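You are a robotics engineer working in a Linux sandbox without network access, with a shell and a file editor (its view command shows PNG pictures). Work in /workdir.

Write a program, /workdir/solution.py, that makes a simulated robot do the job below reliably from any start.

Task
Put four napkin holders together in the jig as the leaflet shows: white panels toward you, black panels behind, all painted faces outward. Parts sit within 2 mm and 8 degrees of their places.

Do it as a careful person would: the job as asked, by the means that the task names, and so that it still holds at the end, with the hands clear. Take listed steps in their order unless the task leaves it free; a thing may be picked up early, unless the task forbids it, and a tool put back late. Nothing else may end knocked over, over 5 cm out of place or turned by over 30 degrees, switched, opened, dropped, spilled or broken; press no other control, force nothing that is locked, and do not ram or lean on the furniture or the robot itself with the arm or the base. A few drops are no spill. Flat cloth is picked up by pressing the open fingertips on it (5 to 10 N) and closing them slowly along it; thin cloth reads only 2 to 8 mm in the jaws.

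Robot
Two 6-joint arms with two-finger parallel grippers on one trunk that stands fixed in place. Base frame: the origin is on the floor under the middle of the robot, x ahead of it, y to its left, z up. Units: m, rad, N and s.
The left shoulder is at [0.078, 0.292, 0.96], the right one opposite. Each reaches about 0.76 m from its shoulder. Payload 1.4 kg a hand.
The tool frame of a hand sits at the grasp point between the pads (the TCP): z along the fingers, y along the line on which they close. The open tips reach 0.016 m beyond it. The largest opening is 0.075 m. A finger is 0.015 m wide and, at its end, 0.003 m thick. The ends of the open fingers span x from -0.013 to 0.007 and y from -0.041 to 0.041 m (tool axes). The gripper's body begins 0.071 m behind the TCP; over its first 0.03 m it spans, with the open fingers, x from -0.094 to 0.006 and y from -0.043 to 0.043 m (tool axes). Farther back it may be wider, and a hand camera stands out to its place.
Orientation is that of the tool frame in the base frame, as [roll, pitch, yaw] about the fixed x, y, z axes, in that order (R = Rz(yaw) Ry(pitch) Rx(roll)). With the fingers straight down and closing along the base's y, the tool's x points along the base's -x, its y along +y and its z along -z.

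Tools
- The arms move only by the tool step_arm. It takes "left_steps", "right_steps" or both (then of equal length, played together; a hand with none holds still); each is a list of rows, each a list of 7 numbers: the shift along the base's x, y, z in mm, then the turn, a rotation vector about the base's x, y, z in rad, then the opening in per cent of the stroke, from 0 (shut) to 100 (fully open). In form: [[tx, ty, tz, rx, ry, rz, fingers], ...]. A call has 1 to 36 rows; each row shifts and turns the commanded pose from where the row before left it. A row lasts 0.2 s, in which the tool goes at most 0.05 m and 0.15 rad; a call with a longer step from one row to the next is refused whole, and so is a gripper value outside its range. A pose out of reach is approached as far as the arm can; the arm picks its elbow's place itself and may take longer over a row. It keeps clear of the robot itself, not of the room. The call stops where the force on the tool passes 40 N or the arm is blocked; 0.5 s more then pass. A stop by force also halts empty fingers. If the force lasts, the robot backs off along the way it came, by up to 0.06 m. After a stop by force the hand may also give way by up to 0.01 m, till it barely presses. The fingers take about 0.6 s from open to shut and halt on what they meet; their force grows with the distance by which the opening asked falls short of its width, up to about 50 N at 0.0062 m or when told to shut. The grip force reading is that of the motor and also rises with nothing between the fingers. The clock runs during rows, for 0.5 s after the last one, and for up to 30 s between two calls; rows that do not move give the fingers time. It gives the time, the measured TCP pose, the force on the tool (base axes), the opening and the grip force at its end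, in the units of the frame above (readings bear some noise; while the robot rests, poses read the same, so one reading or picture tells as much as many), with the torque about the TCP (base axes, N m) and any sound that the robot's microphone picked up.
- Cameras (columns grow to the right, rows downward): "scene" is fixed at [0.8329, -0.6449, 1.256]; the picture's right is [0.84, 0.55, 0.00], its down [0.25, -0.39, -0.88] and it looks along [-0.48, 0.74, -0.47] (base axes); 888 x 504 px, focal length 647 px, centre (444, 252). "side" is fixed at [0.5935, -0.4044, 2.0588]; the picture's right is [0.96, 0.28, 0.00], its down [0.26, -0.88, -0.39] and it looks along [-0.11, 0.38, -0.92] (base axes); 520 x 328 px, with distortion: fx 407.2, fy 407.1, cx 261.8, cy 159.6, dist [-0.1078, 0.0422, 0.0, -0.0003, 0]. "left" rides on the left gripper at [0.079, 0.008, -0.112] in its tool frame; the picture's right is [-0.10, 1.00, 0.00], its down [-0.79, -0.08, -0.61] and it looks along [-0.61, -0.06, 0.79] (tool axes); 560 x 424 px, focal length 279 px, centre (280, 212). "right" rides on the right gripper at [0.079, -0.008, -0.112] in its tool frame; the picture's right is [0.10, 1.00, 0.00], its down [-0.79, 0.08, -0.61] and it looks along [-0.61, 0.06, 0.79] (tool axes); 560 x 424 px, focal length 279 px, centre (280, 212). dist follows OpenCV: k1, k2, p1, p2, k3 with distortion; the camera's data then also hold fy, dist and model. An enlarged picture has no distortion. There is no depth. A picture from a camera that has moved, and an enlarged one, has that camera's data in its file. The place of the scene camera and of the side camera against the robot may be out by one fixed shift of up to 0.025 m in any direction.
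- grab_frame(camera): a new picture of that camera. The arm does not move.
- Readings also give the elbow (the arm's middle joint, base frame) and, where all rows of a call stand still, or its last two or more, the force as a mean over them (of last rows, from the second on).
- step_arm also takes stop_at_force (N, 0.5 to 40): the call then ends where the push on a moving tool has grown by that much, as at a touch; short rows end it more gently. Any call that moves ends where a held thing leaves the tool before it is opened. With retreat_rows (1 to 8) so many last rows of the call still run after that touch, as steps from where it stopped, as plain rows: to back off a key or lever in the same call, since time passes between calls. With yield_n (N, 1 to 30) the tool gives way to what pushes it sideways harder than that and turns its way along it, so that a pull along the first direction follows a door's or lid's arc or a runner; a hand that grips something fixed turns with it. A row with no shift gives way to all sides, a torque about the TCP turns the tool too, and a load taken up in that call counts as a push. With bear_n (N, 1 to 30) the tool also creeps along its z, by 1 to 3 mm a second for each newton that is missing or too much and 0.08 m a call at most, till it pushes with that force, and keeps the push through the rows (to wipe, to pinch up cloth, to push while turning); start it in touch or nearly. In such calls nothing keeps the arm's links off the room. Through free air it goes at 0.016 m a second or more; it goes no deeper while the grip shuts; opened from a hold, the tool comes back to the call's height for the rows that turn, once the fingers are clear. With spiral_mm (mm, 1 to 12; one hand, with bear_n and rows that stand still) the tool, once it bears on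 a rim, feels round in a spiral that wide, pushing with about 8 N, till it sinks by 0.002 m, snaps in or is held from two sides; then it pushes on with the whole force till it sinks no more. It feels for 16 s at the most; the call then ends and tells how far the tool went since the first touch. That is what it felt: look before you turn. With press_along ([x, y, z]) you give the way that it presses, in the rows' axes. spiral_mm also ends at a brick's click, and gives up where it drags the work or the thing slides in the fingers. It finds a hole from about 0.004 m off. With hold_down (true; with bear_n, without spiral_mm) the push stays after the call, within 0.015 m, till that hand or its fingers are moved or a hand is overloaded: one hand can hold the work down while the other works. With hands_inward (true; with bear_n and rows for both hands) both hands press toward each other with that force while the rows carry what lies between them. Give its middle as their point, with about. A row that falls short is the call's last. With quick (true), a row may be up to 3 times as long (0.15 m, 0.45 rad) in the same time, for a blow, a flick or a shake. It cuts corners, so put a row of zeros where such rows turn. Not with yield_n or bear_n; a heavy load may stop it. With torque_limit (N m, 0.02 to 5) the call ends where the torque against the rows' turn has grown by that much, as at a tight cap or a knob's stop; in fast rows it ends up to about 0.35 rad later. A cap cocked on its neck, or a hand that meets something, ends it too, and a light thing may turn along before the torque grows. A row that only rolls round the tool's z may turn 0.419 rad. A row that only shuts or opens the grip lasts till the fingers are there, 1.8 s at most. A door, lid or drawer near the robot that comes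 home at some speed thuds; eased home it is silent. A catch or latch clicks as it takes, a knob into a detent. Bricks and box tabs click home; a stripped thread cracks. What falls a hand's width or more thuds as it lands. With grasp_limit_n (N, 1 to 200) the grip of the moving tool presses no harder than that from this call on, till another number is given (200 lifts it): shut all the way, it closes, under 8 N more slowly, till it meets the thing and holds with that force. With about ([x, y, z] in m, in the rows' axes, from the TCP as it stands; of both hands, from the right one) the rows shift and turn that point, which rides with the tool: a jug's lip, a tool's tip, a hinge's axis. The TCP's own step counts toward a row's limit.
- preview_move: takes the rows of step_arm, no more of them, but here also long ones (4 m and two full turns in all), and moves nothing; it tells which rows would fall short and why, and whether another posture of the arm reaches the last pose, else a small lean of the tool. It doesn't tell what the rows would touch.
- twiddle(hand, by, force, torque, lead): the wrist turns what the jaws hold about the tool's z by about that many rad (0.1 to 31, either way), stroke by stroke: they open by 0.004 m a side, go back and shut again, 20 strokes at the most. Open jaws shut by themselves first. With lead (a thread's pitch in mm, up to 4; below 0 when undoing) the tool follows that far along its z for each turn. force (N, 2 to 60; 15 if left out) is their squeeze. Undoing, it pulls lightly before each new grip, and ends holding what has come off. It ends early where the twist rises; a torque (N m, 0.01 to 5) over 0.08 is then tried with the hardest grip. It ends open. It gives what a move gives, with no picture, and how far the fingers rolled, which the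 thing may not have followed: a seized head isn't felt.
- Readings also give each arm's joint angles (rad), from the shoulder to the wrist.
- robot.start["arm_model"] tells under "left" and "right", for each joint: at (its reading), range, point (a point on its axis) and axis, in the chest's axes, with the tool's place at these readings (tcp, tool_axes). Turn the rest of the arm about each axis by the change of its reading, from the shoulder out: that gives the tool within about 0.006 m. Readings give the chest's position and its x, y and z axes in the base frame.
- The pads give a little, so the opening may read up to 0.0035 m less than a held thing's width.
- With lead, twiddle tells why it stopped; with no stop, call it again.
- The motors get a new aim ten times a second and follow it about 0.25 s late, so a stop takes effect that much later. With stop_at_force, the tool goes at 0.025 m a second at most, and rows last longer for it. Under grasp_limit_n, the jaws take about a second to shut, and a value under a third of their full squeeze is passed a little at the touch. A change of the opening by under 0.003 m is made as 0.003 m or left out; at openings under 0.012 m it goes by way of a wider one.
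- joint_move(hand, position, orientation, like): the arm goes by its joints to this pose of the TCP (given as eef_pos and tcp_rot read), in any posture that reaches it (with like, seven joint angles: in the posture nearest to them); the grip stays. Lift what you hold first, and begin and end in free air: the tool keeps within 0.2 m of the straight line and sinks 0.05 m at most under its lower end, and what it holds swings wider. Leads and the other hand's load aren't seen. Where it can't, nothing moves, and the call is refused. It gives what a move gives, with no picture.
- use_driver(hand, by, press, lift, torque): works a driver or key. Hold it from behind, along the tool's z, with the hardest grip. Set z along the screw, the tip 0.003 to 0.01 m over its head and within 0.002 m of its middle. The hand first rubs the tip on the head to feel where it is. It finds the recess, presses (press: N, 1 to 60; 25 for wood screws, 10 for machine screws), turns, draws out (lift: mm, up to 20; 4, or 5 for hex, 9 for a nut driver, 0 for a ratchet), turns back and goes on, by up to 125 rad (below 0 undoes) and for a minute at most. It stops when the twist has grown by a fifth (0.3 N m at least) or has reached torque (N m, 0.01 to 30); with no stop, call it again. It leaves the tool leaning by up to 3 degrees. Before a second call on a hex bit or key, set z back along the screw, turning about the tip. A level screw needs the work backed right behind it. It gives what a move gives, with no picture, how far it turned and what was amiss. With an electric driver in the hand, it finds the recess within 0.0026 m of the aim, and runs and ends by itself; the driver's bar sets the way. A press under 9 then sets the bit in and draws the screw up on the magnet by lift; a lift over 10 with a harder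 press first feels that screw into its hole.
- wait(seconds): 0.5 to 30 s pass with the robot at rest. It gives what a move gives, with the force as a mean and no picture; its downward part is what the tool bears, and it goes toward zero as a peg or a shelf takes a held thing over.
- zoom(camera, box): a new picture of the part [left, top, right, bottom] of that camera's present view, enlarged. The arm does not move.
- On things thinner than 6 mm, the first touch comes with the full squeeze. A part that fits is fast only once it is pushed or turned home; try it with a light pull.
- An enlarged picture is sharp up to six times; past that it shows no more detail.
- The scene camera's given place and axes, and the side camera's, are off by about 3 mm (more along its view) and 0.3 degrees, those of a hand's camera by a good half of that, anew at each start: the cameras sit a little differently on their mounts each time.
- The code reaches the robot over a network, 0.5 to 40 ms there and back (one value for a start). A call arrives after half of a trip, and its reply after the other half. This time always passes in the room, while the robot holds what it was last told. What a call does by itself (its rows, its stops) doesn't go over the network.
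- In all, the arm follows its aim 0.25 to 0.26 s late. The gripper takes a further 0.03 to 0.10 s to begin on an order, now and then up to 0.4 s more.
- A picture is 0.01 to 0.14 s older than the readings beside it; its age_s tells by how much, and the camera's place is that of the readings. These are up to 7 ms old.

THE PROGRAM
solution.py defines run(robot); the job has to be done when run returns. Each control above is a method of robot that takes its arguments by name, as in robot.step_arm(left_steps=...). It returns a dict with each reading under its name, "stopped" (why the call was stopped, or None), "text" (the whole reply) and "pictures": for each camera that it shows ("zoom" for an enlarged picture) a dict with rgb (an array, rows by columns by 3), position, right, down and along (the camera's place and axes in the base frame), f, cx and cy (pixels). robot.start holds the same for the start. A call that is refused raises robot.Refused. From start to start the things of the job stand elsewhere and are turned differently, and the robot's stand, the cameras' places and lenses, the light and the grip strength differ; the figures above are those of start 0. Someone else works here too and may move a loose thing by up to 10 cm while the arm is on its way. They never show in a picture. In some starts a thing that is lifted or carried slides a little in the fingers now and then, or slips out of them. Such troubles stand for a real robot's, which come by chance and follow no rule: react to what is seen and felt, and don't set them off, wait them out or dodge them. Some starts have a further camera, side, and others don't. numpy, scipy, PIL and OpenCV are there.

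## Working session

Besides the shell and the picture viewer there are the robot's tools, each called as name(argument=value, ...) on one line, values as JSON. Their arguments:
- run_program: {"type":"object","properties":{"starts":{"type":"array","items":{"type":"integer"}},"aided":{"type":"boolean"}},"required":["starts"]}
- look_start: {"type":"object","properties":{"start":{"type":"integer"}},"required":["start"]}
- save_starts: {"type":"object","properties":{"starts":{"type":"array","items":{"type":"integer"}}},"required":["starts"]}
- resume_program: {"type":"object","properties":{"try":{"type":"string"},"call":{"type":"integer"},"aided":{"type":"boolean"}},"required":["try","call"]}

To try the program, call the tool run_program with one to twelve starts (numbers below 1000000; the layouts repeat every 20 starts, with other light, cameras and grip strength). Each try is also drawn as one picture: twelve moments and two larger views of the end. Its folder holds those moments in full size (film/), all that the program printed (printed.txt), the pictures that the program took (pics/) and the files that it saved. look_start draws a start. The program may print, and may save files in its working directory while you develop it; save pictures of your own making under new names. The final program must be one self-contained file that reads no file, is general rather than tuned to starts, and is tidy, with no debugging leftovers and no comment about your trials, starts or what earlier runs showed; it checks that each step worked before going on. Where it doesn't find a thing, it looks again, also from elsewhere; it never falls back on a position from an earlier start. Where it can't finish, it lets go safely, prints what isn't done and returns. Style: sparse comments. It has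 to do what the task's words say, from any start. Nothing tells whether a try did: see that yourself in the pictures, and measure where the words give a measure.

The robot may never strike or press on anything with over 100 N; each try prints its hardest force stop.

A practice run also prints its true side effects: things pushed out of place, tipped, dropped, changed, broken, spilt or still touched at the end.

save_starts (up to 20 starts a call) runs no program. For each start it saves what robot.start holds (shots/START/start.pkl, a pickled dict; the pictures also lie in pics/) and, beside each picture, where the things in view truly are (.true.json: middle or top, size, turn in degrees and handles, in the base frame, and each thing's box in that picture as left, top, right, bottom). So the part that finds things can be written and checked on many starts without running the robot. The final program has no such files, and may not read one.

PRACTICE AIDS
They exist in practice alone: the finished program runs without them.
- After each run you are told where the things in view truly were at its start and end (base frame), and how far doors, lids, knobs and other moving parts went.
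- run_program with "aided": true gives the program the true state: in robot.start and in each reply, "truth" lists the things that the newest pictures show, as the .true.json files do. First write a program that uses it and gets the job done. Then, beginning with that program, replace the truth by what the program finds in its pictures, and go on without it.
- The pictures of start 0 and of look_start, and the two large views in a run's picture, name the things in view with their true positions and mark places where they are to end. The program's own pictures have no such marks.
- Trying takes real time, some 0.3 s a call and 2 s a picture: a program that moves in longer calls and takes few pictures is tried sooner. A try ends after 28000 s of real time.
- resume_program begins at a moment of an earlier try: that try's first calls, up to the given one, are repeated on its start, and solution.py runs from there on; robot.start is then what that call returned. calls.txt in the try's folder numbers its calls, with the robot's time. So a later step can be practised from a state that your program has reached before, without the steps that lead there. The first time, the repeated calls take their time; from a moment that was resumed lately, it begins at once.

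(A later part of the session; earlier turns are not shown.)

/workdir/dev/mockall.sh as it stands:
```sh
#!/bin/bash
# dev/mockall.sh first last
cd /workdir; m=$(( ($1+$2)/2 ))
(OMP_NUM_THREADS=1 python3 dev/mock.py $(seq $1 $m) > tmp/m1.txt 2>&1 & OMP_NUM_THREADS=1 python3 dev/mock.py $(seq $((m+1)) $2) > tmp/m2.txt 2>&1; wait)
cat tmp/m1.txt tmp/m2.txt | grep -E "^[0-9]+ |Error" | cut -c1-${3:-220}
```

run_program(starts=[520,521,522,523,524,525,526,527,528,529])

```text
start 520: the program ran to its end; ended at 1289 s after 725 calls; force stops 0; side effects: none; picture: runs/066_start520/film.png
truly, at the start (base frame, m): white panel middle [0.257, 0.229, 0.783], turned -45.0 degrees; white panel middle [0.291, 0.262, 0.783], turned -45.0 degrees; white panel middle [0.324, 0.296, 0.783], turned -45.0 degrees; white panel middle [0.358, 0.33, 0.783], turned -45.0 degrees; white base middle [0.36, 0.429, 0.743], turned 169.0 degrees; white base middle [0.436, 0.22, 0.759], turned -88.0 degrees; black panel middle [0.582, -0.097, 0.783], turned -45.0 degrees; black panel middle [0.616, -0.063, 0.783], turned -45.0 degrees; black panel middle [0.649, -0.029, 0.783], turned -45.0 degrees; black panel middle [0.683, 0.005, 0.783], turned -45.0 degrees; white base middle [0.533, 0.041, 0.759], turned 179.0 degrees; white base middle [0.547, -0.182, 0.743], turned -30.0 degrees
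truly, at the end (base frame, m): white panel middle [0.443, 0.18, 0.789], turned -45.0 degrees; white panel middle [0.534, 0.09, 0.789], turned -46.0 degrees; white panel middle [0.379, 0.115, 0.789], turned -45.0 degrees; white panel middle [0.469, 0.024, 0.789], turned -45.0 degrees; white base middle [0.457, 0.194, 0.755], turned 135.0 degrees; white base middle [0.393, 0.129, 0.755], turned -45.0 degrees; black panel middle [0.498, 0.053, 0.789], turned 135.0 degrees; black panel middle [0.407, 0.143, 0.789], turned 135.0 degrees; black panel middle [0.563, 0.118, 0.789], turned 135.0 degrees; black panel middle [0.472, 0.208, 0.789], turned 135.0 degrees; white base middle [0.483, 0.038, 0.755], turned 135.0 degrees; white base middle [0.548, 0.104, 0.755], turned -45.0 degrees
DONE
cpu 143 setbacks: []

start 521: the program ran to its end; ended at 1181 s after 743 calls; force stops 0; side effects: none; picture: runs/066_start521/film.png
truly, at the start (base frame, m): white panel middle [0.393, -0.07, 0.783], turned -90.0 degrees; white panel middle [0.441, -0.07, 0.783], turned -90.0 degrees; white panel middle [0.489, -0.07, 0.783], turned -90.0 degrees; white panel middle [0.537, -0.07, 0.783], turned -90.0 degrees; white base middle [0.411, -0.213, 0.759], turned 137.0 degrees; white base middle [0.588, -0.099, 0.743], turned 98.0 degrees; black panel middle [0.392, -0.53, 0.783], turned -90.0 degrees; black panel middle [0.44, -0.53, 0.783], turned -90.0 degrees; black panel middle [0.488, -0.53, 0.783], turned -90.0 degrees; black panel middle [0.536, -0.53, 0.783], turned -90.0 degrees; white base middle [0.311, -0.54, 0.743], turned -110.0 degrees; white base middle [0.512, -0.364, 0.759], turned -156.0 degrees
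truly, at the end (base frame, m): white panel middle [0.491, -0.236, 0.789], turned -90.0 degrees; white panel middle [0.491, -0.364, 0.789], turned -91.0 degrees; white panel middle [0.399, -0.237, 0.789], turned -89.0 degrees; white panel middle [0.4, -0.364, 0.789], turned -90.0 degrees; white base middle [0.42, -0.364, 0.755], turned 90.0 degrees; white base middle [0.511, -0.364, 0.755], turned -91.0 degrees; black panel middle [0.44, -0.364, 0.789], turned 90.0 degrees; black panel middle [0.44, -0.237, 0.789], turned 90.0 degrees; black panel middle [0.531, -0.364, 0.789], turned 89.0 degrees; black panel middle [0.531, -0.236, 0.789], turned 90.0 degrees; white base middle [0.511, -0.236, 0.755], turned 90.0 degrees; white base middle [0.419, -0.236, 0.755], turned -90.0 degrees
DONE
cpu 145 setbacks: ['c372 the back left white panel seems to have left its place']

start 522: the program ran to its end; ended at 1582 s after 883 calls; force stops 2, the hardest at 40 N; side effects: none; picture: runs/066_start522/film.png
truly, at the start (base frame, m): white panel middle [0.257, 0.158, 0.783], turned -45.0 degrees; white panel middle [0.291, 0.192, 0.783], turned -45.0 degrees; white panel middle [0.325, 0.226, 0.783], turned -45.0 degrees; white panel middle [0.358, 0.26, 0.783], turned -45.0 degrees; white base middle [0.437, 0.162, 0.759], turned -116.0 degrees; white base middle [0.354, 0.347, 0.743], turned -23.0 degrees; black panel middle [0.582, -0.168, 0.783], turned -45.0 degrees; black panel middle [0.616, -0.134, 0.783], turned -45.0 degrees; black panel middle [0.649, -0.1, 0.783], turned -45.0 degrees; black panel middle [0.683, -0.066, 0.783], turned -45.0 degrees; white base middle [0.559, -0.26, 0.743], turned -125.0 degrees; white base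 middle [0.719, -0.305, 0.756], turned -87.0 degrees; leaflet middle [0.688, 0.185, 0.873], turned -52.0 degrees
truly, at the end (base frame, m): white panel middle [0.443, 0.11, 0.789], turned -45.0 degrees; white panel middle [0.534, 0.019, 0.789], turned -45.0 degrees; white panel middle [0.379, 0.045, 0.789], turned -45.0 degrees; white panel middle [0.469, -0.047, 0.789], turned -45.0 degrees; white base middle [0.393, 0.059, 0.755], turned 135.0 degrees; white base middle [0.458, 0.124, 0.755], turned -45.0 degrees; black panel middle [0.498, -0.018, 0.789], turned 135.0 degrees; black panel middle [0.407, 0.073, 0.789], turned 135.0 degrees; black panel middle [0.562, 0.048, 0.789], turned 135.0 degrees; black panel middle [0.472, 0.139, 0.789], turned 135.0 degrees; white base middle [0.483, -0.032, 0.755], turned 135.0 degrees; white base middle [0.548, 0.033, 0.755], turned -45.0 degrees
DONE
cpu 206 setbacks: []

start 523: the program ran to its end; ended at 1346 s after 711 calls; force stops 0; side effects: none; picture: runs/066_start523/film.png
truly, at the start (base frame, m): white panel middle [0.257, 0.158, 0.783], turned -45.0 degrees; white panel middle [0.291, 0.192, 0.783], turned -45.0 degrees; white panel middle [0.325, 0.226, 0.783], turned -45.0 degrees; white panel middle [0.358, 0.26, 0.783], turned -45.0 degrees; white base middle [0.307, 0.026, 0.753], turned 76.0 degrees; white base middle [0.284, 0.385, 0.751], turned 110.0 degrees; black panel middle [0.582, -0.168, 0.783], turned -45.0 degrees; black panel middle [0.616, -0.134, 0.783], turned -45.0 degrees; black panel middle [0.649, -0.1, 0.783], turned -45.0 degrees; black panel middle [0.683, -0.066, 0.783], turned -45.0 degrees; white base middle [0.472, -0.026, 0.759], turned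 69.0 degrees; white base middle [0.495, -0.204, 0.743], turned 119.0 degrees; leaflet middle [0.663, 0.278, 0.873], turned -29.0 degrees
truly, at the end (base frame, m): white panel middle [0.444, 0.109, 0.789], turned -45.0 degrees; white panel middle [0.534, 0.018, 0.789], turned -45.0 degrees; white panel middle [0.378, 0.044, 0.789], turned -45.0 degrees; white panel middle [0.469, -0.047, 0.789], turned -45.0 degrees; white base middle [0.457, 0.123, 0.755], turned 135.0 degrees; white base middle [0.548, 0.032, 0.755], turned -45.0 degrees; black panel middle [0.498, -0.018, 0.789], turned 135.0 degrees; black panel middle [0.407, 0.073, 0.789], turned 135.0 degrees; black panel middle [0.563, 0.047, 0.789], turned 135.0 degrees; black panel middle [0.472, 0.138, 0.789], turned 135.0 degrees; white base middle [0.392, 0.058, 0.755], turned 135.0 degrees; white base middle [0.483, -0.033, 0.755], turned -45.0 degrees
DONE
cpu 153 setbacks: []

start 524: the program ran to its end; ended at 1420 s after 809 calls; force stops 0; side effects: none; picture: runs/066_start524/film.png
truly, at the start (base frame, m): white panel middle [0.257, 0.158, 0.783], turned -45.0 degrees; white panel middle [0.291, 0.192, 0.783], turned -45.0 degrees; white panel middle [0.325, 0.226, 0.783], turned -45.0 degrees; white panel middle [0.358, 0.26, 0.783], turned -45.0 degrees; white base middle [0.375, 0.072, 0.759], turned -50.0 degrees; white base middle [0.315, 0.405, 0.743], turned -137.0 degrees; black panel middle [0.582, -0.168, 0.783], turned -45.0 degrees; black panel middle [0.616, -0.134, 0.783], turned -45.0 degrees; black panel middle [0.649, -0.1, 0.783], turned -45.0 degrees; black panel middle [0.683, -0.066, 0.783], turned -45.0 degrees; white base middle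 [0.505, -0.035, 0.758], turned 169.0 degrees; white base middle [0.549, -0.263, 0.743], turned 103.0 degrees; leaflet middle [0.704, 0.226, 0.873], turned -55.0 degrees
truly, at the end (base frame, m): white panel middle [0.444, 0.11, 0.789], turned -45.0 degrees; white panel middle [0.534, 0.018, 0.789], turned -45.0 degrees; white panel middle [0.379, 0.044, 0.789], turned -45.0 degrees; white panel middle [0.469, -0.047, 0.789], turned -45.0 degrees; white base middle [0.393, 0.058, 0.755], turned -45.0 degrees; white base middle [0.458, 0.124, 0.755], turned 135.0 degrees; black panel middle [0.498, -0.018, 0.789], turned 135.0 degrees; black panel middle [0.407, 0.073, 0.789], turned 135.0 degrees; black panel middle [0.563, 0.047, 0.789], turned 135.0 degrees; black panel middle [0.473, 0.138, 0.789], turned 135.0 degrees; white base middle [0.483, -0.033, 0.755], turned 135.0 degrees; white base middle [0.548, 0.032, 0.755], turned 135.0 degrees
DONE
cpu 153 setbacks: []

start 525: the program ran to its end; ended at 1391 s after 700 calls; force stops 0; side effects: none; picture: runs/066_start525/film.png
truly, at the start (base frame, m): white panel middle [0.221, 0.193, 0.783], turned -45.0 degrees; white panel middle [0.255, 0.227, 0.783], turned -45.0 degrees; white panel middle [0.289, 0.261, 0.783], turned -45.0 degrees; white panel middle [0.323, 0.295, 0.783], turned -45.0 degrees; white base middle [0.314, 0.396, 0.743], turned 119.0 degrees; white base middle [0.202, 0.379, 0.758], turned -46.0 degrees; black panel middle [0.546, -0.132, 0.783], turned -45.0 degrees; black panel middle [0.58, -0.098, 0.783], turned -45.0 degrees; black panel middle [0.614, -0.064, 0.783], turned -45.0 degrees; black panel middle [0.648, -0.031, 0.783], turned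 -45.0 degrees; white base middle [0.483, 0.052, 0.759], turned 167.0 degrees; white base middle [0.501, -0.219, 0.743], turned 51.0 degrees; leaflet middle [0.694, 0.184, 0.873], turned -55.0 degrees
truly, at the end (base frame, m): white panel middle [0.408, 0.145, 0.789], turned -45.0 degrees; white panel middle [0.342, 0.079, 0.789], turned -45.0 degrees; white panel middle [0.499, 0.054, 0.789], turned -45.0 degrees; white panel middle [0.434, -0.011, 0.789], turned -45.0 degrees; white base middle [0.357, 0.094, 0.755], turned 135.0 degrees; white base middle [0.513, 0.068, 0.755], turned -45.0 degrees; black panel middle [0.463, 0.018, 0.789], turned 135.0 degrees; black panel middle [0.371, 0.108, 0.789], turned 135.0 degrees; black panel middle [0.527, 0.083, 0.789], turned 135.0 degrees; black panel middle [0.436, 0.173, 0.789], turned 135.0 degrees; white base middle [0.422, 0.159, 0.755], turned 135.0 degrees; white base middle [0.448, 0.003, 0.755], turned -45.0 degrees
DONE
cpu 202 setbacks: []

start 526: the program ran to its end; ended at 1548 s after 810 calls; force stops 0; side effects: none; picture: runs/066_start526/film.png
truly, at the start (base frame, m): white panel middle [0.257, 0.158, 0.783], turned -45.0 degrees; white panel middle [0.291, 0.192, 0.783], turned -45.0 degrees; white panel middle [0.324, 0.226, 0.783], turned -45.0 degrees; white panel middle [0.358, 0.26, 0.783], turned -45.0 degrees; white base middle [0.277, 0.419, 0.743], turned 151.0 degrees; white base middle [0.237, 0.344, 0.758], turned -46.0 degrees; black panel middle [0.582, -0.168, 0.783], turned -45.0 degrees; black panel middle [0.616, -0.134, 0.783], turned -45.0 degrees; black panel middle [0.65, -0.1, 0.783], turned -45.0 degrees; black panel middle [0.683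, -0.066, 0.783], turned -45.0 degrees; white base middle [0.667, -0.249, 0.756], turned 142.0 degrees; white base middle [0.487, -0.169, 0.743], turned -145.0 degrees; leaflet middle [0.566, 0.269, 0.873], turned -51.0 degrees
truly, at the end (base frame, m): white panel middle [0.444, 0.109, 0.789], turned -45.0 degrees; white panel middle [0.535, 0.019, 0.789], turned -45.0 degrees; white panel middle [0.379, 0.044, 0.789], turned -45.0 degrees; white panel middle [0.469, -0.046, 0.789], turned -45.0 degrees; white base middle [0.393, 0.058, 0.755], turned 135.0 degrees; white base middle [0.458, 0.124, 0.755], turned -45.0 degrees; black panel middle [0.498, -0.017, 0.789], turned 135.0 degrees; black panel middle [0.407, 0.073, 0.789], turned 135.0 degrees; black panel middle [0.563, 0.047, 0.789], turned 135.0 degrees; black panel middle [0.472, 0.138, 0.789], turned 135.0 degrees; white base middle [0.548, 0.033, 0.755], turned 135.0 degrees; white base middle [0.484, -0.032, 0.755], turned 135.0 degrees; leaflet middle [0.566, 0.269, 0.873], turned -51.0 degrees
DONE
cpu 165 setbacks: ['c349 the black part is not to be made out in the hand', 'c734 the back right black panel seems to have left its place']

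start 527: the program ran to its end; ended at 1389 s after 842 calls; force stops 0; side effects: none; picture: runs/066_start527/film.png
truly, at the start (base frame, m): white panel middle [0.393, -0.07, 0.783], turned -90.0 degrees; white panel middle [0.441, -0.07, 0.783], turned -90.0 degrees; white panel middle [0.489, -0.07, 0.783], turned -90.0 degrees; white panel middle [0.537, -0.07, 0.783], turned -90.0 degrees; white base middle [0.602, 0.063, 0.743], turned -111.0 degrees; white base middle [0.511, 0.075, 0.758], turned -92.0 degrees; black panel middle [0.392, -0.53, 0.783], turned -90.0 degrees; black panel middle [0.44, -0.53, 0.783], turned -90.0 degrees; black panel middle [0.488, -0.53, 0.783], turned -90.0 degrees; black panel middle [0.536, -0.53, 0.783], turned -90.0 degrees; white base middle [0.415, -0.758, 0.751], turned -91.0 degrees; white base middle [0.59, -0.693, 0.751], turned -169.0 degrees
truly, at the end (base frame, m): white panel middle [0.49, -0.235, 0.789], turned -90.0 degrees; white panel middle [0.491, -0.365, 0.789], turned -90.0 degrees; white panel middle [0.399, -0.235, 0.789], turned -91.0 degrees; white panel middle [0.399, -0.365, 0.789], turned -90.0 degrees; white base middle [0.51, -0.365, 0.755], turned 90.0 degrees; white base middle [0.418, -0.364, 0.755], turned 90.0 degrees; black panel middle [0.439, -0.364, 0.789], turned 90.0 degrees; black panel middle [0.439, -0.236, 0.789], turned 90.0 degrees; black panel middle [0.531, -0.364, 0.789], turned 90.0 degrees; black panel middle [0.531, -0.235, 0.789], turned 90.0 degrees; white base middle [0.419, -0.236, 0.755], turned 90.0 degrees; white base middle [0.511, -0.236, 0.755], turned -90.0 degrees
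DONE
cpu 206 setbacks: ['c100 the base part does not go in', 'c150 the base part does not go in']

start 528: the program ran to its end; ended at 1427 s after 785 calls; force stops 0; side effects: none; picture: runs/066_start528/film.png
truly, at the start (base frame, m): white panel middle [0.221, 0.193, 0.783], turned -45.0 degrees; white panel middle [0.255, 0.227, 0.783], turned -45.0 degrees; white panel middle [0.289, 0.261, 0.783], turned -45.0 degrees; white panel middle [0.323, 0.295, 0.783], turned -45.0 degrees; white base middle [0.307, 0.067, 0.757], turned -162.0 degrees; white base middle [0.303, 0.396, 0.743], turned -46.0 degrees; black panel middle [0.546, -0.133, 0.783], turned -45.0 degrees; black panel middle [0.58, -0.099, 0.783], turned -45.0 degrees; black panel middle [0.614, -0.065, 0.783], turned -45.0 degrees; black panel middle [0.648, -0.031, 0.783], turned -45.0 degrees; white base middle [0.443, 0.033, 0.759], turned 170.0 degrees; white base middle [0.731, -0.106, 0.757], turned -145.0 degrees; leaflet middle [0.591, 0.261, 0.873], turned -50.0 degrees
truly, at the end (base frame, m): white panel middle [0.407, 0.144, 0.789], turned -45.0 degrees; white panel middle [0.343, 0.079, 0.789], turned -45.0 degrees; white panel middle [0.499, 0.054, 0.789], turned -45.0 degrees; white panel middle [0.433, -0.012, 0.789], turned -45.0 degrees; white base middle [0.357, 0.093, 0.755], turned 135.0 degrees; white base middle [0.448, 0.003, 0.755], turned -45.0 degrees; black panel middle [0.462, 0.017, 0.789], turned 135.0 degrees; black panel middle [0.371, 0.108, 0.789], turned 135.0 degrees; black panel middle [0.528, 0.083, 0.789], turned 135.0 degrees; black panel middle [0.437, 0.173, 0.789], turned 135.0 degrees; white base middle [0.422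, 0.159, 0.755], turned 135.0 degrees; white base middle [0.513, 0.068, 0.755], turned 135.0 degrees; leaflet middle [0.591, 0.261, 0.873], turned -50.0 degrees
DONE
cpu 165 setbacks: []

start 529: the program ran to its end; ended at 1612 s after 880 calls; force stops 0; side effects: none; picture: runs/066_start529/film.png
truly, at the start (base frame, m): white panel middle [0.257, 0.158, 0.783], turned -45.0 degrees; white panel middle [0.291, 0.192, 0.783], turned -45.0 degrees; white panel middle [0.325, 0.226, 0.783], turned -45.0 degrees; white panel middle [0.358, 0.26, 0.783], turned -45.0 degrees; white base middle [0.329, 0.384, 0.743], turned -72.0 degrees; white base middle [0.397, 0.09, 0.759], turned 140.0 degrees; black panel middle [0.582, -0.168, 0.783], turned -45.0 degrees; black panel middle [0.616, -0.134, 0.783], turned -45.0 degrees; black panel middle [0.649, -0.1, 0.783], turned -45.0 degrees; black panel middle [0.683, -0.066, 0.783], turned -45.0 degrees; white base middle [0.598, -0.015, 0.759], turned -125.0 degrees; white base middle [0.44, -0.157, 0.743], turned 51.0 degrees; leaflet middle [0.668, 0.261, 0.873], turned -48.0 degrees
truly, at the end (base frame, m): white panel middle [0.444, 0.109, 0.789], turned -45.0 degrees; white panel middle [0.535, 0.019, 0.789], turned -45.0 degrees; white panel middle [0.378, 0.044, 0.789], turned -45.0 degrees; white panel middle [0.469, -0.047, 0.789], turned -45.0 degrees; white base middle [0.549, 0.033, 0.755], turned -45.0 degrees; white base middle [0.392, 0.058, 0.755], turned 135.0 degrees; black panel middle [0.498, -0.018, 0.789], turned 135.0 degrees; black panel middle [0.407, 0.072, 0.789], turned 135.0 degrees; black panel middle [0.563, 0.047, 0.789], turned 135.0 degrees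; black panel middle [0.472, 0.138, 0.789], turned 135.0 degrees; white base middle [0.458, 0.123, 0.755], turned -45.0 degrees; white base middle [0.483, -0.032, 0.755], turned 135.0 degrees
DONE
cpu 200 setbacks: []
```

```bash
cd /workdir && diff -r parts tmp/parts_066 && echo same; wc -l parts/*; cat dev/build.sh; ls runs | tail -5
```

```text
same
    85 parts/a_head.py
   179 parts/b_shapes.py
   249 parts/c_vision.py
   364 parts/d_arm.py
   503 parts/e_cell.py
   439 parts/f_plan.py
   515 parts/g_job.py
  2334 total
#!/bin/bash
# dev/build.sh [main [checkpoint.pkl]] -> dev build with logging; no argument: final build
cd /workdir
if [ -z "$1" ]; then cat parts/*.py | grep -v '^ *log(' > solution.py; else
cat parts/*.py dev/debug.py dev/$1.py > solution.py
python3 -c "
import sys,zlib,base64
print('STATE=%r'%(base64.b64encode(zlib.compress(open(sys.argv[1],'rb').read())).decode() if len(sys.argv)>1 else ''))" $2 >> solution.py; fi
python3 -c "import ast;ast.parse(open('solution.py').read())"
066_start525
066_start526
066_start527
066_start528
066_start529
```

```bash
cd /workdir && (timeout 560 dev/mockall.sh 0 19 2>&1 | tail -25)
```

```text
7 CRASH 1s sim 14 pR
AttributeError: 'Dummy' object has no attribute 'T'
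8 CRASH 2s sim 9 pL
AttributeError: 'Dummy' object has no attribute 'T'
9 CRASH 1s sim 10 pL
AttributeError: 'Dummy' object has no attribute 'T'
10 CRASH 1s sim 9 pL
AttributeError: 'Dummy' object has no attribute 'T'
11 CRASH 1s sim 15 pR
AttributeError: 'Dummy' object has no attribute 'T'
12 CRASH 2s sim 11 pL
AttributeError: 'Dummy' object has no attribute 'T'
13 CRASH 1s sim 10 pL
AttributeError: 'Dummy' object has no attribute 'T'
14 CRASH 1s sim 8 pL
AttributeError: 'Dummy' object has no attribute 'T'
15 CRASH 2s sim 15 pL
AttributeError: 'Dummy' object has no attribute 'T'
16 CRASH 2s sim 12 pL
AttributeError: 'Dummy' object has no attribute 'T'
17 CRASH 1s sim 13 pL
AttributeError: 'Dummy' object has no attribute 'T'
18 CRASH 1s sim 12 pR
AttributeError: 'Dummy' object has no attribute 'T'
19 CRASH 2s sim 11 pL
```

```bash
cd /workdir && cat parts/a_head.py parts/b_shapes.py parts/c_vision.py | grep -v '^ *log('
```

```text
"""Assemble four napkin holders in their jig.

Everything is planned in the station frame: origin on the table under the jig's middle,
x along the panels, y away from the robot, z up.
"""
import contextlib
import functools
import itertools
import math

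import cv2
import numpy as np
from scipy.ndimage import gaussian_filter1d, maximum_filter, maximum_filter1d, minimum_filter, uniform_filter
from scipy.sparse.csgraph import dijkstra
from scipy.spatial import ConvexHull
from scipy.spatial.transform import Rotation

MM = 0.001
DEG = math.pi / 180
inv = np.linalg.inv
norm = np.linalg.norm
random = np.random.default_rng(0)


class Setback(Exception):
    """A step did not work out."""


# ---------------------------------------------------------------- poses

def pose(position=(0, 0, 0), turn=(0, 0, 0)):
    T = np.eye(4)
    T[:3, :3] = Rotation.from_rotvec(turn).as_matrix()
    T[:3, 3] = position
    return T


def shift(x=0.0, y=0.0, z=0.0):
    T = np.zeros(np.broadcast(x, y, z).shape + (4, 4)) + np.eye(4)
    T[..., 0, 3], T[..., 1, 3], T[..., 2, 3] = x, y, z
    return T


def rot(axis, angle):
    i, j = {"x": (1, 2), "y": (2, 0), "z": (0, 1)}[axis]
    T = np.zeros(np.shape(angle) + (4, 4)) + np.eye(4)
    T[..., i, i] = T[..., j, j] = np.cos(angle)
    T[..., j, i], T[..., i, j] = np.sin(angle), -np.sin(angle)
    return T


def carry(T, points):
    if T.ndim == 2:
        return np.asarray(points) @ T[:3, :3].T + T[:3, 3]
    return np.asarray(points) @ T[:, :3, :3].transpose(0, 2, 1) + T[:, None, :3, 3]


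def nudged(T, step):
    """T shifted by step[:3] and turned about its own origin by step[3:], in the outer axes."""
    out = pose(T[:3, 3] + step[:3], step[3:])
    out[:3, :3] = out[:3, :3] @ T[:3, :3]
    return out


def gap(A, B):
    """The step that nudges A into B."""
    return np.r_[B[:3, 3] - A[:3, 3], Rotation.from_matrix(B[:3, :3] @ A[:3, :3].T).as_rotvec()]


def amiss(A, B):
    """One length for how far two poses differ."""
    step = gap(A, B)
    return norm(step[:3]) + 0.04 * norm(step[3:])


def spread(shift_mm, turn_deg, frame=np.eye(4)):
    """Covariance of a nudge, from standard deviations along the frame's axes."""
    sigma = np.r_[np.ones(3) * shift_mm * MM, np.ones(3) * turn_deg * DEG]
    axes = np.kron(np.eye(2), frame[:3, :3])
    return axes @ np.diag(sigma ** 2) @ axes.T


def grid(*ticks):
    """All combinations of the ticks, one array for each."""
    return np.array(np.meshgrid(*ticks, indexing="ij"), float).reshape(len(ticks), -1)

# ---------------------------------------------------------------- shapes

TABLE_HEIGHT, TABLE_EDGE, TABLE_END = 0.74, -0.195, 0.52
# Colours as they look on a face that is turned up; upright faces are shaded.
GREEN, GREY, CHAR = (92, 142, 102), (112, 112, 117), (30, 27, 24)
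WOOD, HOLLOW, RIM = (226, 186, 108), (192, 152, 86), (46, 36, 28)
WHITE, SLOT, PAPER, METAL = (235, 230, 215), (45, 40, 32), (255, 255, 250), (62, 62, 62)
PAINT = {"base": WHITE, "white": (238, 238, 230), "black": (72, 72, 72)}
SHADE = np.float32([0.735, 0.7, 0.63])


class Solid:
    """A convex solid: corners, face planes with their colours, and edges (corner, corner, face, face)."""

    def __init__(self, corners, normals, colours, edges=()):
        self.corners, self.normals, self.offsets = corners, normals, (normals @ corners.T).max(1)
        self.colours, self.edges = np.float32(colours), np.array(edges, int)
        self.low, self.high = corners.min(0), corners.max(0)
        self.marking = (self.high - self.low).min() < 0.1 * MM


class Body:
    def __init__(self, solids, T=None, rides=False):
        self.solids, self.T, self.rides = solids, np.eye(4) if T is None else T, rides
        self.corners = np.vstack([solid.corners for solid in solids])


def prism(ring, low, high, top, side, bottom=None, frame=np.eye(4), top_ring=None):
    """A solid over an anticlockwise outline, in millimetres."""
    n = len(ring)
    lower, upper = np.c_[ring, np.full(n, low)], np.c_[top_ring or ring, np.full(n, high)]
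    run = np.roll(lower, -1, axis=0) - lower
    outward = np.cross(run, upper - lower)
    outward = outward / norm(outward, axis=1)[:, None]
    normals = np.vstack([outward, [0, 0, -1], [0, 0, 1]]) @ frame[:3, :3].T
    edges = []
    for i in np.flatnonzero(norm(run, axis=1) > 2.8):
        j = (i + 1) % n
        edges.append((n + i, n + j, i, n + 1))
        if high - low > 0.5 and not top_ring:
            edges.append((i, j, i, n))
        if high - low > 0.5 and outward[i] @ outward[i - 1] < 0.5:
            edges.append((i, n + i, i, (i - 1) % n))
    return Solid(carry(frame, np.vstack([lower, upper]) * MM), normals, [side] * n + [bottom or side, top], edges)


def oblong(x0, x1, y0, y1, radii=(0, 0, 0, 0)):
    ring = []
    for k, (x, y) in enumerate([(x1, y1), (x0, y1), (x0, y0), (x1, y0)]):
        r, diagonal = radii[k], (k + 0.5) * math.pi / 2
        cx, cy = x - r * np.sign(math.cos(diagonal)), y - r * np.sign(math.sin(diagonal))
        turns = (k + np.linspace(0, 1, 6 if r else 1)) * math.pi / 2
        ring += [(cx + r * math.cos(a), cy + r * math.sin(a)) for a in turns]
    return ring


def mirrors(ring):
    """An outline and its mirror images in both axes."""
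    return [[(sx * x, sy * y) for x, y in ring][::sx * sy] for sx in (1, -1) for sy in (1, -1)]


def hull(*boxes):
    """The convex hull of boxes, each given by its x, y and z values in millimetres."""
    corners = np.vstack([grid(*box).T for box in boxes]) * MM
    shell = ConvexHull(corners)
    normals = np.unique(shell.equations[:, :3].round(6), axis=0)
    return Solid(corners[shell.vertices], normals, [METAL] * len(normals))


def moved(solid, T):
    return Solid(carry(T, solid.corners), solid.normals @ T[:3, :3].T, solid.colours, solid.edges)


def skin(solid, spacing):
    """Points along the edges and face diagonals of a solid."""
    faces = ConvexHull(solid.corners).simplices
    pairs = {tuple(sorted(pair)) for face in faces for pair in itertools.combinations(face, 2)}
    lines = [np.linspace(*solid.corners[[a, b]], 2 + int(norm(solid.corners[a] - solid.corners[b]) / spacing))[1:-1]
             for a, b in sorted(pairs)]
    return np.vstack([solid.corners] + lines)


def station_solids():
    solids = [prism(oblong(-135, 135, -95, 95, [7] * 4), 0, 12.2, HOLLOW, CHAR)]
    rims = [oblong(-13.5, 13.5, -95, 95), oblong(-47, 47, -20.5, 20.5), *mirrors(oblong(-47, 47, 71.5, 95))[:2],
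            *mirrors(oblong(81, 135, 71.5, 95, (7, 0, 0, 0))), *mirrors(oblong(81, 135, -20.5, 20.5))[::2],
            *mirrors(oblong(114.5, 135, -71.5, 71.5))[::2]]
    solids += [prism(ring, 12.2, 16, WOOD, CHAR) for ring in rims]
    # The rims show their edges on the pockets' floor, but are solid right down to the table.
    for rim in solids[1:]:
        rim.offsets[-2] = rim.low[2] = 0
    solids += [prism(ring, 0, 18.9, GREY, CHAR) for ring in mirrors(oblong(167.5, 292.5, -90, 90, [5] * 4))[::2]]
    solids += [prism(ring, 18.9, 18.92, SLOT, SLOT) for y in (24, 72)
               for ring in mirrors(oblong(179, 281, y - 1.6, y + 1.6))]
    solids += [prism(ring, 0, 3, GREY, CHAR) for ring in mirrors(oblong(330, 420, -85, 85, [3] * 4))[::2]]
    solids += [prism(ring, 3, 14.9, GREY, CHAR) for x in (332, 412) for ring in mirrors(oblong(x, x + 6, -83, 83))[::2]]
    return solids


def base_solids():
    """Origin in the middle of the painted top."""
    slots = [prism(ring, z, z + 0.02, SLOT, SLOT, frame=frame)
             for z, frame in ((0, np.eye(4)), (5.1, rot("x", math.pi)))
             for ring in mirrors(oblong(18.85, 37.15, 18.5, 21.5))]
    return [prism(oblong(-50, 50, -25.1, 25.1), -5.1, 0, WHITE, CHAR, WOOD)] + slots


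def panel_solids(colour):
    """Origin in the middle of the lower edge, painted face towards -y."""
    upright = rot("x", 90 * DEG)
    tabs = [prism(oblong(x - 9, x + 9, -5.1, 0), -1.45, 1.45, WOOD, WOOD, WOOD, upright) for x in (-28, 28)]
    return [prism(oblong(-50, 50, 0, 68.9, (8, 8, 0, 0)), -1.45, 1.45, PAINT[colour], RIM, WOOD, upright)] + tabs


def leaflet_solids(half_width=210):
    """Origin in the middle of the front foot."""
    sideways = rot("z", 90 * DEG) @ rot("x", 90 * DEG)
    wedge = prism([(0, 0), (193, 0), (134, 265)], -half_width, half_width, GREEN, PAPER, GREEN, sideways)
    wedge.edges = wedge.edges[np.any(wedge.edges[:, 2:] == 2, axis=1)]
    return [wedge]


def fingertip_solids(opening):
    half = opening / MM / 2 + 0.2
    roots, ends = oblong(-23, 6, half + 0.2, half + 6.3), oblong(-5.3, 5.6, half, half + 3.1)
    return [prism(root, -4, 16, METAL, METAL, top_ring=end) for root, end in zip(mirrors(roots)[:2], mirrors(ends))]


@functools.cache
def finger_solids(opening):
    sections = [((-6.5, 5.6), 3.2, 16), ((-27, 6.5), 8, -6), ((-47, 7), 24, -24), ((-60, 7), 34, -36),
                ((-93, 7), 34, (-42, -60))]
    solids = []
    for side in (1, -1):
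        tip, neck, waist, heel, plate = ((xs, side * (opening / MM / 2 + np.array([0, thick])), zs)
                                         for xs, thick, zs in sections)
        solids += [hull(tip, neck), hull(neck, waist), hull(waist, heel, plate)]
    return solids


SHAPES = {"base": base_solids(), "white": panel_solids("white"), "black": panel_solids("black")}
SKINS = {kind: np.vstack([skin(solid, 25 * MM) for solid in solids if not solid.marking])
         for kind, solids in SHAPES.items()}
# The middles of the painted and the raw face, z outward.
FACES = {"base": [np.eye(4), shift(z=-0.0055) @ rot("x", math.pi)],
         "white": [shift(0, side * 0.00145, 0.0345) @ rot("x", -side * 90 * DEG) for side in (-1, 1)]}
FACES["black"] = FACES["white"]
PALM = [hull(((-95, 7), (-44, 44), (-60, -101))), hull(((-80, -8), (-36, 36), (-101, -166))),
        hull(((76, 106), (-22, 22), (-112, -144))), hull(((-8, 80), (-16, 16), (-118, -140)))]
LINKS = [hull(((-35, 35), (-48, 48), (-40, 298))),
         hull(((-35, 35), (-40, 40), (-35, 35)), (-85, (-30, 30), (-10, 40)), ((-32, 32), (-36, 36), (220, 284))),
         hull(((-32, 32), (-40, 40), (-106, -42)), ((-90, 34), (-34, 34), (-32, 32)))]
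TRUNK = [hull(((-70, 158), (-432, 432), (-162, -98))), hull(((-35, 35), (-35, 35), (-98, 900))),
         hull(((-90, 90), (-90, 90), (-900, -162))),
         *(hull(((-5, 125), (y - 65, y + 65), (-98, 45))) for y in (-300, 300))]


def clearance(points, margins, bodies, enough=20 * MM):
    """For each row of points, the least room to the table and the bodies beyond the points' margins."""
    flat, need = points.reshape(-1, 3), np.broadcast_to(margins, points.shape[:2]).ravel()
    room = np.minimum(flat[:, 2] - need, enough)
    x, y, z = np.ascontiguousarray(flat.T)
    reach = np.max(margins) + enough
    for body in bodies:
        corners = carry(body.T, body.corners)
        low, high = corners.min(0) - reach, corners.max(0) + reach
        near = np.flatnonzero((z < high[2]) & (x > low[0]) & (x < high[0])
                              & (y > low[1]) & (y < high[1]) & (z > low[2]))
        local = carry(inv(body.T), flat[near])
        for solid in body.solids:
            if len(near) and not solid.marking:
                beyond = np.maximum(np.maximum(solid.low - local, local - solid.high), 0)
                outside = np.sqrt(np.einsum("nk,nk->n", beyond, beyond))
                close = np.flatnonzero(outside < reach)
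                distance = (local[close] @ solid.normals.T - solid.offsets).max(1)
                distance = np.where(outside[close] > 0, np.maximum(distance, outside[close]), distance)
                room[near[close]] = np.minimum(room[near[close]], distance - need[near[close]])
    return room.reshape(points.shape[:2]).min(1)

# ---------------------------------------------------------------- fitting shapes to pictures

HUES = np.float32(2.2 * np.eye(3) - 0.5)


class View:
    """A picture, its lens and the camera's pose."""

    def __init__(self, picture):
        self.rgb = np.ascontiguousarray(picture["rgb"][..., :3], np.float32)
        self.size = np.array(self.rgb.shape[1::-1])
        self.f = picture["f"]
        self.centre = np.array([picture["cx"], picture["cy"]]) - 0.5
        axes = np.array([picture[k] for k in ("right", "down", "along")]).T
        self.stated = pose(picture["position"], Rotation.from_matrix(axes).as_rotvec())
        self.T = self.stated
        self.covers = []

    def project(self, points):
        local = (np.asarray(points) - self.T[:3, 3]) @ self.T[:3, :3]
        depth = local[..., 2]
        return self.centre + self.f * local[..., :2] / np.maximum(depth, 1e-3)[..., None], depth

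    def rays(self, pixels):
        flat = (pixels - self.centre) / self.f
        return flat @ self.T[:3, :2].T + self.T[:3, 2]

    def box(self, points, least=100):
        """The part of the picture, in its own proportions, that holds these points."""
        pixels = np.clip(self.project(points)[0], 0, self.size)
        extent = self.size * np.clip((np.ptp(pixels, axis=0) / self.size).max() * 1.15, least / self.size[0], 1)
        corner = np.clip((pixels.min(0) + pixels.max(0) - extent) / 2, 0, self.size - extent)
        return np.r_[corner, corner + extent]

    def holds(self, pixels, margin=0):
        return np.all((pixels >= margin) & (pixels <= self.size - 1 - margin), axis=-1)

    def sample(self, pixels, blur=0.0):
        image = cv2.GaussianBlur(self.rgb, (0, 0), blur) if blur else self.rgb
        return cv2.remap(image, pixels.astype(np.float32), None, cv2.INTER_LINEAR, borderMode=cv2.BORDER_REPLICATE)

    def cast(self, pixels, bodies):
        """Depth, colour and index of the body that each pixel meets first."""
        flat = pixels.reshape(-1, 2)
        rays = self.rays(flat)
        depth = np.where(rays[:, 2] < 0, self.T[2, 3] / np.maximum(-rays[:, 2], 1e-9), 1e9)
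        colour = np.tile(np.float32(GREEN), (len(flat), 1))
        owner = np.full(len(flat), -1)
        for index, body in enumerate(bodies):
            eye = carry(inv(body.T), self.T[:3, 3])
            for solid in body.solids:
                corners, ahead = self.project(carry(body.T, solid.corners))
                if ahead.max() <= 0:
                    continue
                near = np.arange(len(flat))
                if ahead.min() > 1e-3:
                    low, high = corners.min(0), corners.max(0)
                    if np.any(high < -50) or np.any(low > self.size + 50):
                        continue
                    x, y = flat.T
                    near = np.flatnonzero((x >= low[0]) & (x <= high[0]) & (y >= low[1]) & (y <= high[1]))
                normals = body.T[:3, :3] @ solid.normals.T
                slope = rays[near] @ normals
                reach = (solid.offsets - solid.normals @ eye) / np.where(slope == 0, 1e-12, slope)
                entry = np.where(slope < 0, reach, -np.inf)
                first = entry.max(1)
                hit = (first > 0) & (first < depth[near]) & (first <= np.where(slope >= 0, reach, np.inf).min(1))
                depth[near[hit]] = first[hit]
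                light = SHADE + (1 - SHADE) * np.maximum(normals[2, :, None], 0)
                colour[near[hit]] = (light * solid.colours)[entry[hit].argmax(1)]
                owner[near[hit]] = index
        shape = pixels.shape[:-1]
        return depth.reshape(shape), colour.reshape(*shape, 3), owner.reshape(shape)

    def overshoots(self, pixels, depth):
        """Whether pixels that see this deep look past the table."""
        x, y, _ = np.moveaxis(self.T[:3, 3] + depth[..., None] * self.rays(pixels), -1, 0)
        return (y < TABLE_EDGE - 0.02) | (y > 0.35) | (abs(x) > TABLE_END + 0.1)

    def shows(self, points, bodies, slack=1 * MM):
        pixels, depth = self.project(points)
        free = self.cast(pixels, bodies + self.covers)[0] > depth - slack
        return free & self.holds(pixels) & (depth > 0.02)


def outline(view, body, spacing):
    """Points on the edges of a body that face the camera, and the edges' directions."""
    points, tangents = [np.zeros((0, 3))], [np.zeros((0, 3))]
    eye = carry(inv(body.T), view.T[:3, 3])
    for solid in body.solids:
        if not len(solid.edges):
            continue
        facing = solid.normals @ eye > solid.offsets
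        edges = solid.edges[facing[solid.edges[:, 2]] | facing[solid.edges[:, 3]]]
        corners = carry(body.T, solid.corners)
        pixels, depth = view.project(corners)
        for a, b in edges[:, :2]:
            length = min(norm(pixels[a] - pixels[b]), 3000)
            if max(depth[a], depth[b]) > 0.02 and length > 7:
                count = max(1, round(length / spacing))
                share = (np.arange(count) + 0.5) / count
                points.append(corners[a] + share[:, None] * (corners[b] - corners[a]))
                tangents.append(np.tile(corners[b] - corners[a], (count, 1)))
    return np.vstack(points), np.vstack(tangents)


class Edges:
    """Visible edge points of some bodies, with how well the picture matches at each sideways slip."""

    def __init__(self, view, targets, scene, reach, spacing=9):
        self.view = view
        step = max(0.5, reach / 20)
        found = [outline(view, body, spacing) for body in targets]
        points, tangents = (np.vstack(part) for part in zip(*found))
        seen = view.shows(points, scene, 0.4 * MM) & view.holds(view.project(points)[0], 5)
        points, tangents = points[seen], tangents[seen]
        pixels = view.project(points)[0]
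        along = view.project(points + 1e-4 * tangents / norm(tangents, axis=1)[:, None])[0] - pixels
        along /= norm(along, axis=1)[:, None] + 1e-12
        across = along[:, ::-1] * [1, -1]

        window = np.hanning(18)[1:-1]
        line = pixels[:, None] + across[:, None] * (np.arange(-8, 9) * step)[:, None]
        depth, colour, owner = view.cast(line, scene + view.covers)
        expected = np.diff(gaussian_filter1d(colour @ HUES, 1.6, axis=1, mode="nearest"), axis=1)
        power = np.einsum("nkc,k->n", expected ** 2, window)
        keep = (power > 150) & np.all(owner < len(scene), axis=1)
        self.points, self.pixels, self.across = points[keep], pixels[keep], across[keep]
        # White on white may show no edge at all, and what lies beyond the table may have any colour.
        self.pale = colour.min((1, 2))[keep] > 120
        self.remote = view.overshoots(line, depth).any(1)[keep]

        count = int(np.ceil(reach / step))
        self.step, self.slips = step, np.arange(-count, count + 1) * step
        self.match = self.strength = np.zeros((0, len(self.slips)))
        if not keep.any():
            return
        line = self.pixels[:, None] + self.across[:, None] * (np.arange(-8 - count, 9 + count) * step)[:, None]
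        sideways = along[keep][:, None] * 2
        profile = view.sample(np.vstack([line - sideways, line, line + sideways]), 1.2 * step)
        profile = np.diff(profile.reshape(3, *line.shape[:2], 3).mean(0) @ HUES, axis=1)
        frames = np.lib.stride_tricks.sliding_window_view(profile, 16, axis=1)
        unit = expected[keep] * window[:, None] / np.sqrt(power[keep])[:, None, None]
        self.strength = np.einsum("nsck,nkc->ns", frames, unit)
        energy = np.einsum("nsck,k->ns", frames ** 2, window)
        self.match = self.strength / np.sqrt(energy + 12 + 0.02 * power[keep, None])

    def jacobian(self, pivot):
        """Sideways slip of each point, in pixels, for a nudge about the pivot."""
        view = self.view
        depth = view.project(self.points)[1]
        axial = np.einsum("nk,nk->n", self.across, self.pixels - view.centre)
        pull = (view.f * self.across @ view.T[:3, :2].T - axial[:, None] * view.T[:3, 2]) / depth[:, None]
        return np.hstack([pull, np.cross(self.points - pivot, pull)])

    def peaks(self):
        """The best slip of each point and its weight."""
        middle = self.strength[:, 1:-1]
        summit = (middle >= self.strength[:, :-2]) & (middle > self.strength[:, 2:])
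        merit = np.where(summit, self.match[:, 1:-1] - 0.2 * (self.slips[1:-1] / self.slips[-1]) ** 2, -1)
        best = merit.argmax(1) + 1
        rows = np.arange(len(best))
        low, top, high = (self.strength[rows, best + k] for k in (-1, 0, 1))
        fine = np.clip(0.5 * (high - low) / np.maximum(2 * top - low - high, 1e-9), -0.5, 0.5)
        weight = np.clip((self.match[rows, best] - 0.4) / 0.4, 0, 1) * summit[rows, best - 1]
        return self.slips[best] + fine * self.step, weight


def vote(sets, pivot, prior):
    """The nudge within the prior that most edge points agree on."""
    root = np.linalg.cholesky(prior + 1e-14 * np.eye(6))
    J = np.vstack([e.jacobian(pivot) / e.step for e in sets]) @ root
    table = np.vstack([np.clip(e.match, 0, None) ** 2 for e in sets])
    table = np.pad(table, ((0, 0), (1, 1)))
    pick = np.linspace(0, len(J) - 1, min(len(J), 300)).astype(int)
    J, table = np.float32(J[pick]), table[pick]
    _, gains, axes = np.linalg.svd(J / math.sqrt(len(J)), full_matrices=False)
    middles = np.arange(len(J)) * table.shape[1] + table.shape[1] // 2

    def best(tries, width, count):
        wide = np.float32(gaussian_filter1d(maximum_filter1d(table, width, axis=1), width / 3, axis=1))
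        slips = np.clip(np.rint(np.float32(tries) @ J.T), -(table.shape[1] // 2), table.shape[1] // 2)
        score = wide.ravel()[slips.astype(np.int32) + middles].mean(1) - 0.002 * (tries ** 2).sum(1)
        return tries[np.argsort(-score)[:count]]

    count = int(np.clip(40 * np.prod(np.maximum(gains, 1)), 1000, 20000))
    tries = best(random.normal(size=(count, 6)) * np.minimum(1.3, gains) @ axes, 5, 60)
    for width in (5, 5, 3, 3, 3, 3, 1, 1, 1):
        jitter = random.normal(size=(15 * len(tries), 6)) * np.minimum(0.7, 0.25 * (width + 0.5) / gains) @ axes
        tries = best(np.vstack([tries, np.repeat(tries, 15, axis=0) + jitter]), width, 20 + 8 * width)
    return root @ tries[0]


class Fit:
    """Outcome of a fit: how many of the visible edge points agree, how many plainly do not, and what they pin down."""

    def __init__(self, count=0, total=0, against=0, information=None):
        self.count, self.total, self.against, self.information = count, total, against, information
        self.share = count / max(total, 1)


def fit(views, targets, scene, mover, put, prior, spacing):
    """Align the targets' edges with the pictures by giving the mover, a body or a view, new poses through put."""
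    start, sense = mover.T, -1 if mover in views else 1
    sets = [Edges(view, targets, scene, 2, 2 * spacing) for view in views]
    J = np.vstack([e.jacobian(start[:3, 3]) for e in sets])
    if len(J) < 6:
        return Fit()
    doubt = np.percentile(np.sqrt(np.einsum("ni,ij,nj->n", J, prior, J)), 80)
    for scale in (1, 0.3):
        if doubt * scale > (1.5 if scale == 1 else 2.5):
            sets = [Edges(view, targets, scene, np.clip(3 * doubt * scale, 8, 70), 1.3 * spacing) for view in views]
            if sum(len(e.points) for e in sets) < 6:
                return Fit()
            put(nudged(mover.T, sense * vote(sets, mover.T[:3, 3], prior * scale ** 2)))
    stiffness = inv(prior)
    for reach in (8, 5, 3) if doubt > 6 else (5, 3):
        sets = [Edges(view, targets, scene, reach, spacing) for view in views]
        J = sense * np.vstack([e.jacobian(mover.T[:3, 3]) for e in sets])
        if len(J) < 6:
            return Fit()
        slip, merit = (np.concatenate(part) for part in zip(*(e.peaks() for e in sets)))
        step = np.zeros(6)
        for width in np.geomspace(reach / 2, 0.5, 8):
            weight = merit / (1 + ((slip - J @ step) / width) ** 2) ** 2
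            weight /= 0.5 ** 2 + weight.sum() * 0.06 ** 2
            information = J.T @ (J * weight[:, None])
            step = np.linalg.solve(information + stiffness, J.T @ (weight * slip) - stiffness @ gap(start, mover.T))
        put(nudged(mover.T, step))
    good = (abs(slip - J @ step) < np.maximum(1.0, 0.2 * MM * norm(J[:, :3], axis=1))) & (merit > 0.3)
    pale, remote = np.concatenate([e.pale for e in sets]), np.concatenate([e.remote for e in sets])
    return Fit(good.sum(), np.sum(good | ~pale), np.sum(~(good | pale | remote)), information)


def fit_body(views, body, scene, prior):
    scene = scene if body in scene else scene + [body]
    return fit(views, [body], scene, body, lambda T: setattr(body, "T", T), prior, 6)


def fit_camera(view, targets, scene, prior):
    """Correct the camera's pose. What rides with the camera goes along."""
    def put(T):
        for cover in view.covers:
            if cover.rides:
                cover.T = T @ inv(view.T) @ cover.T
        view.T = T

    return fit([view], targets, scene, view, put, prior, 9)
```

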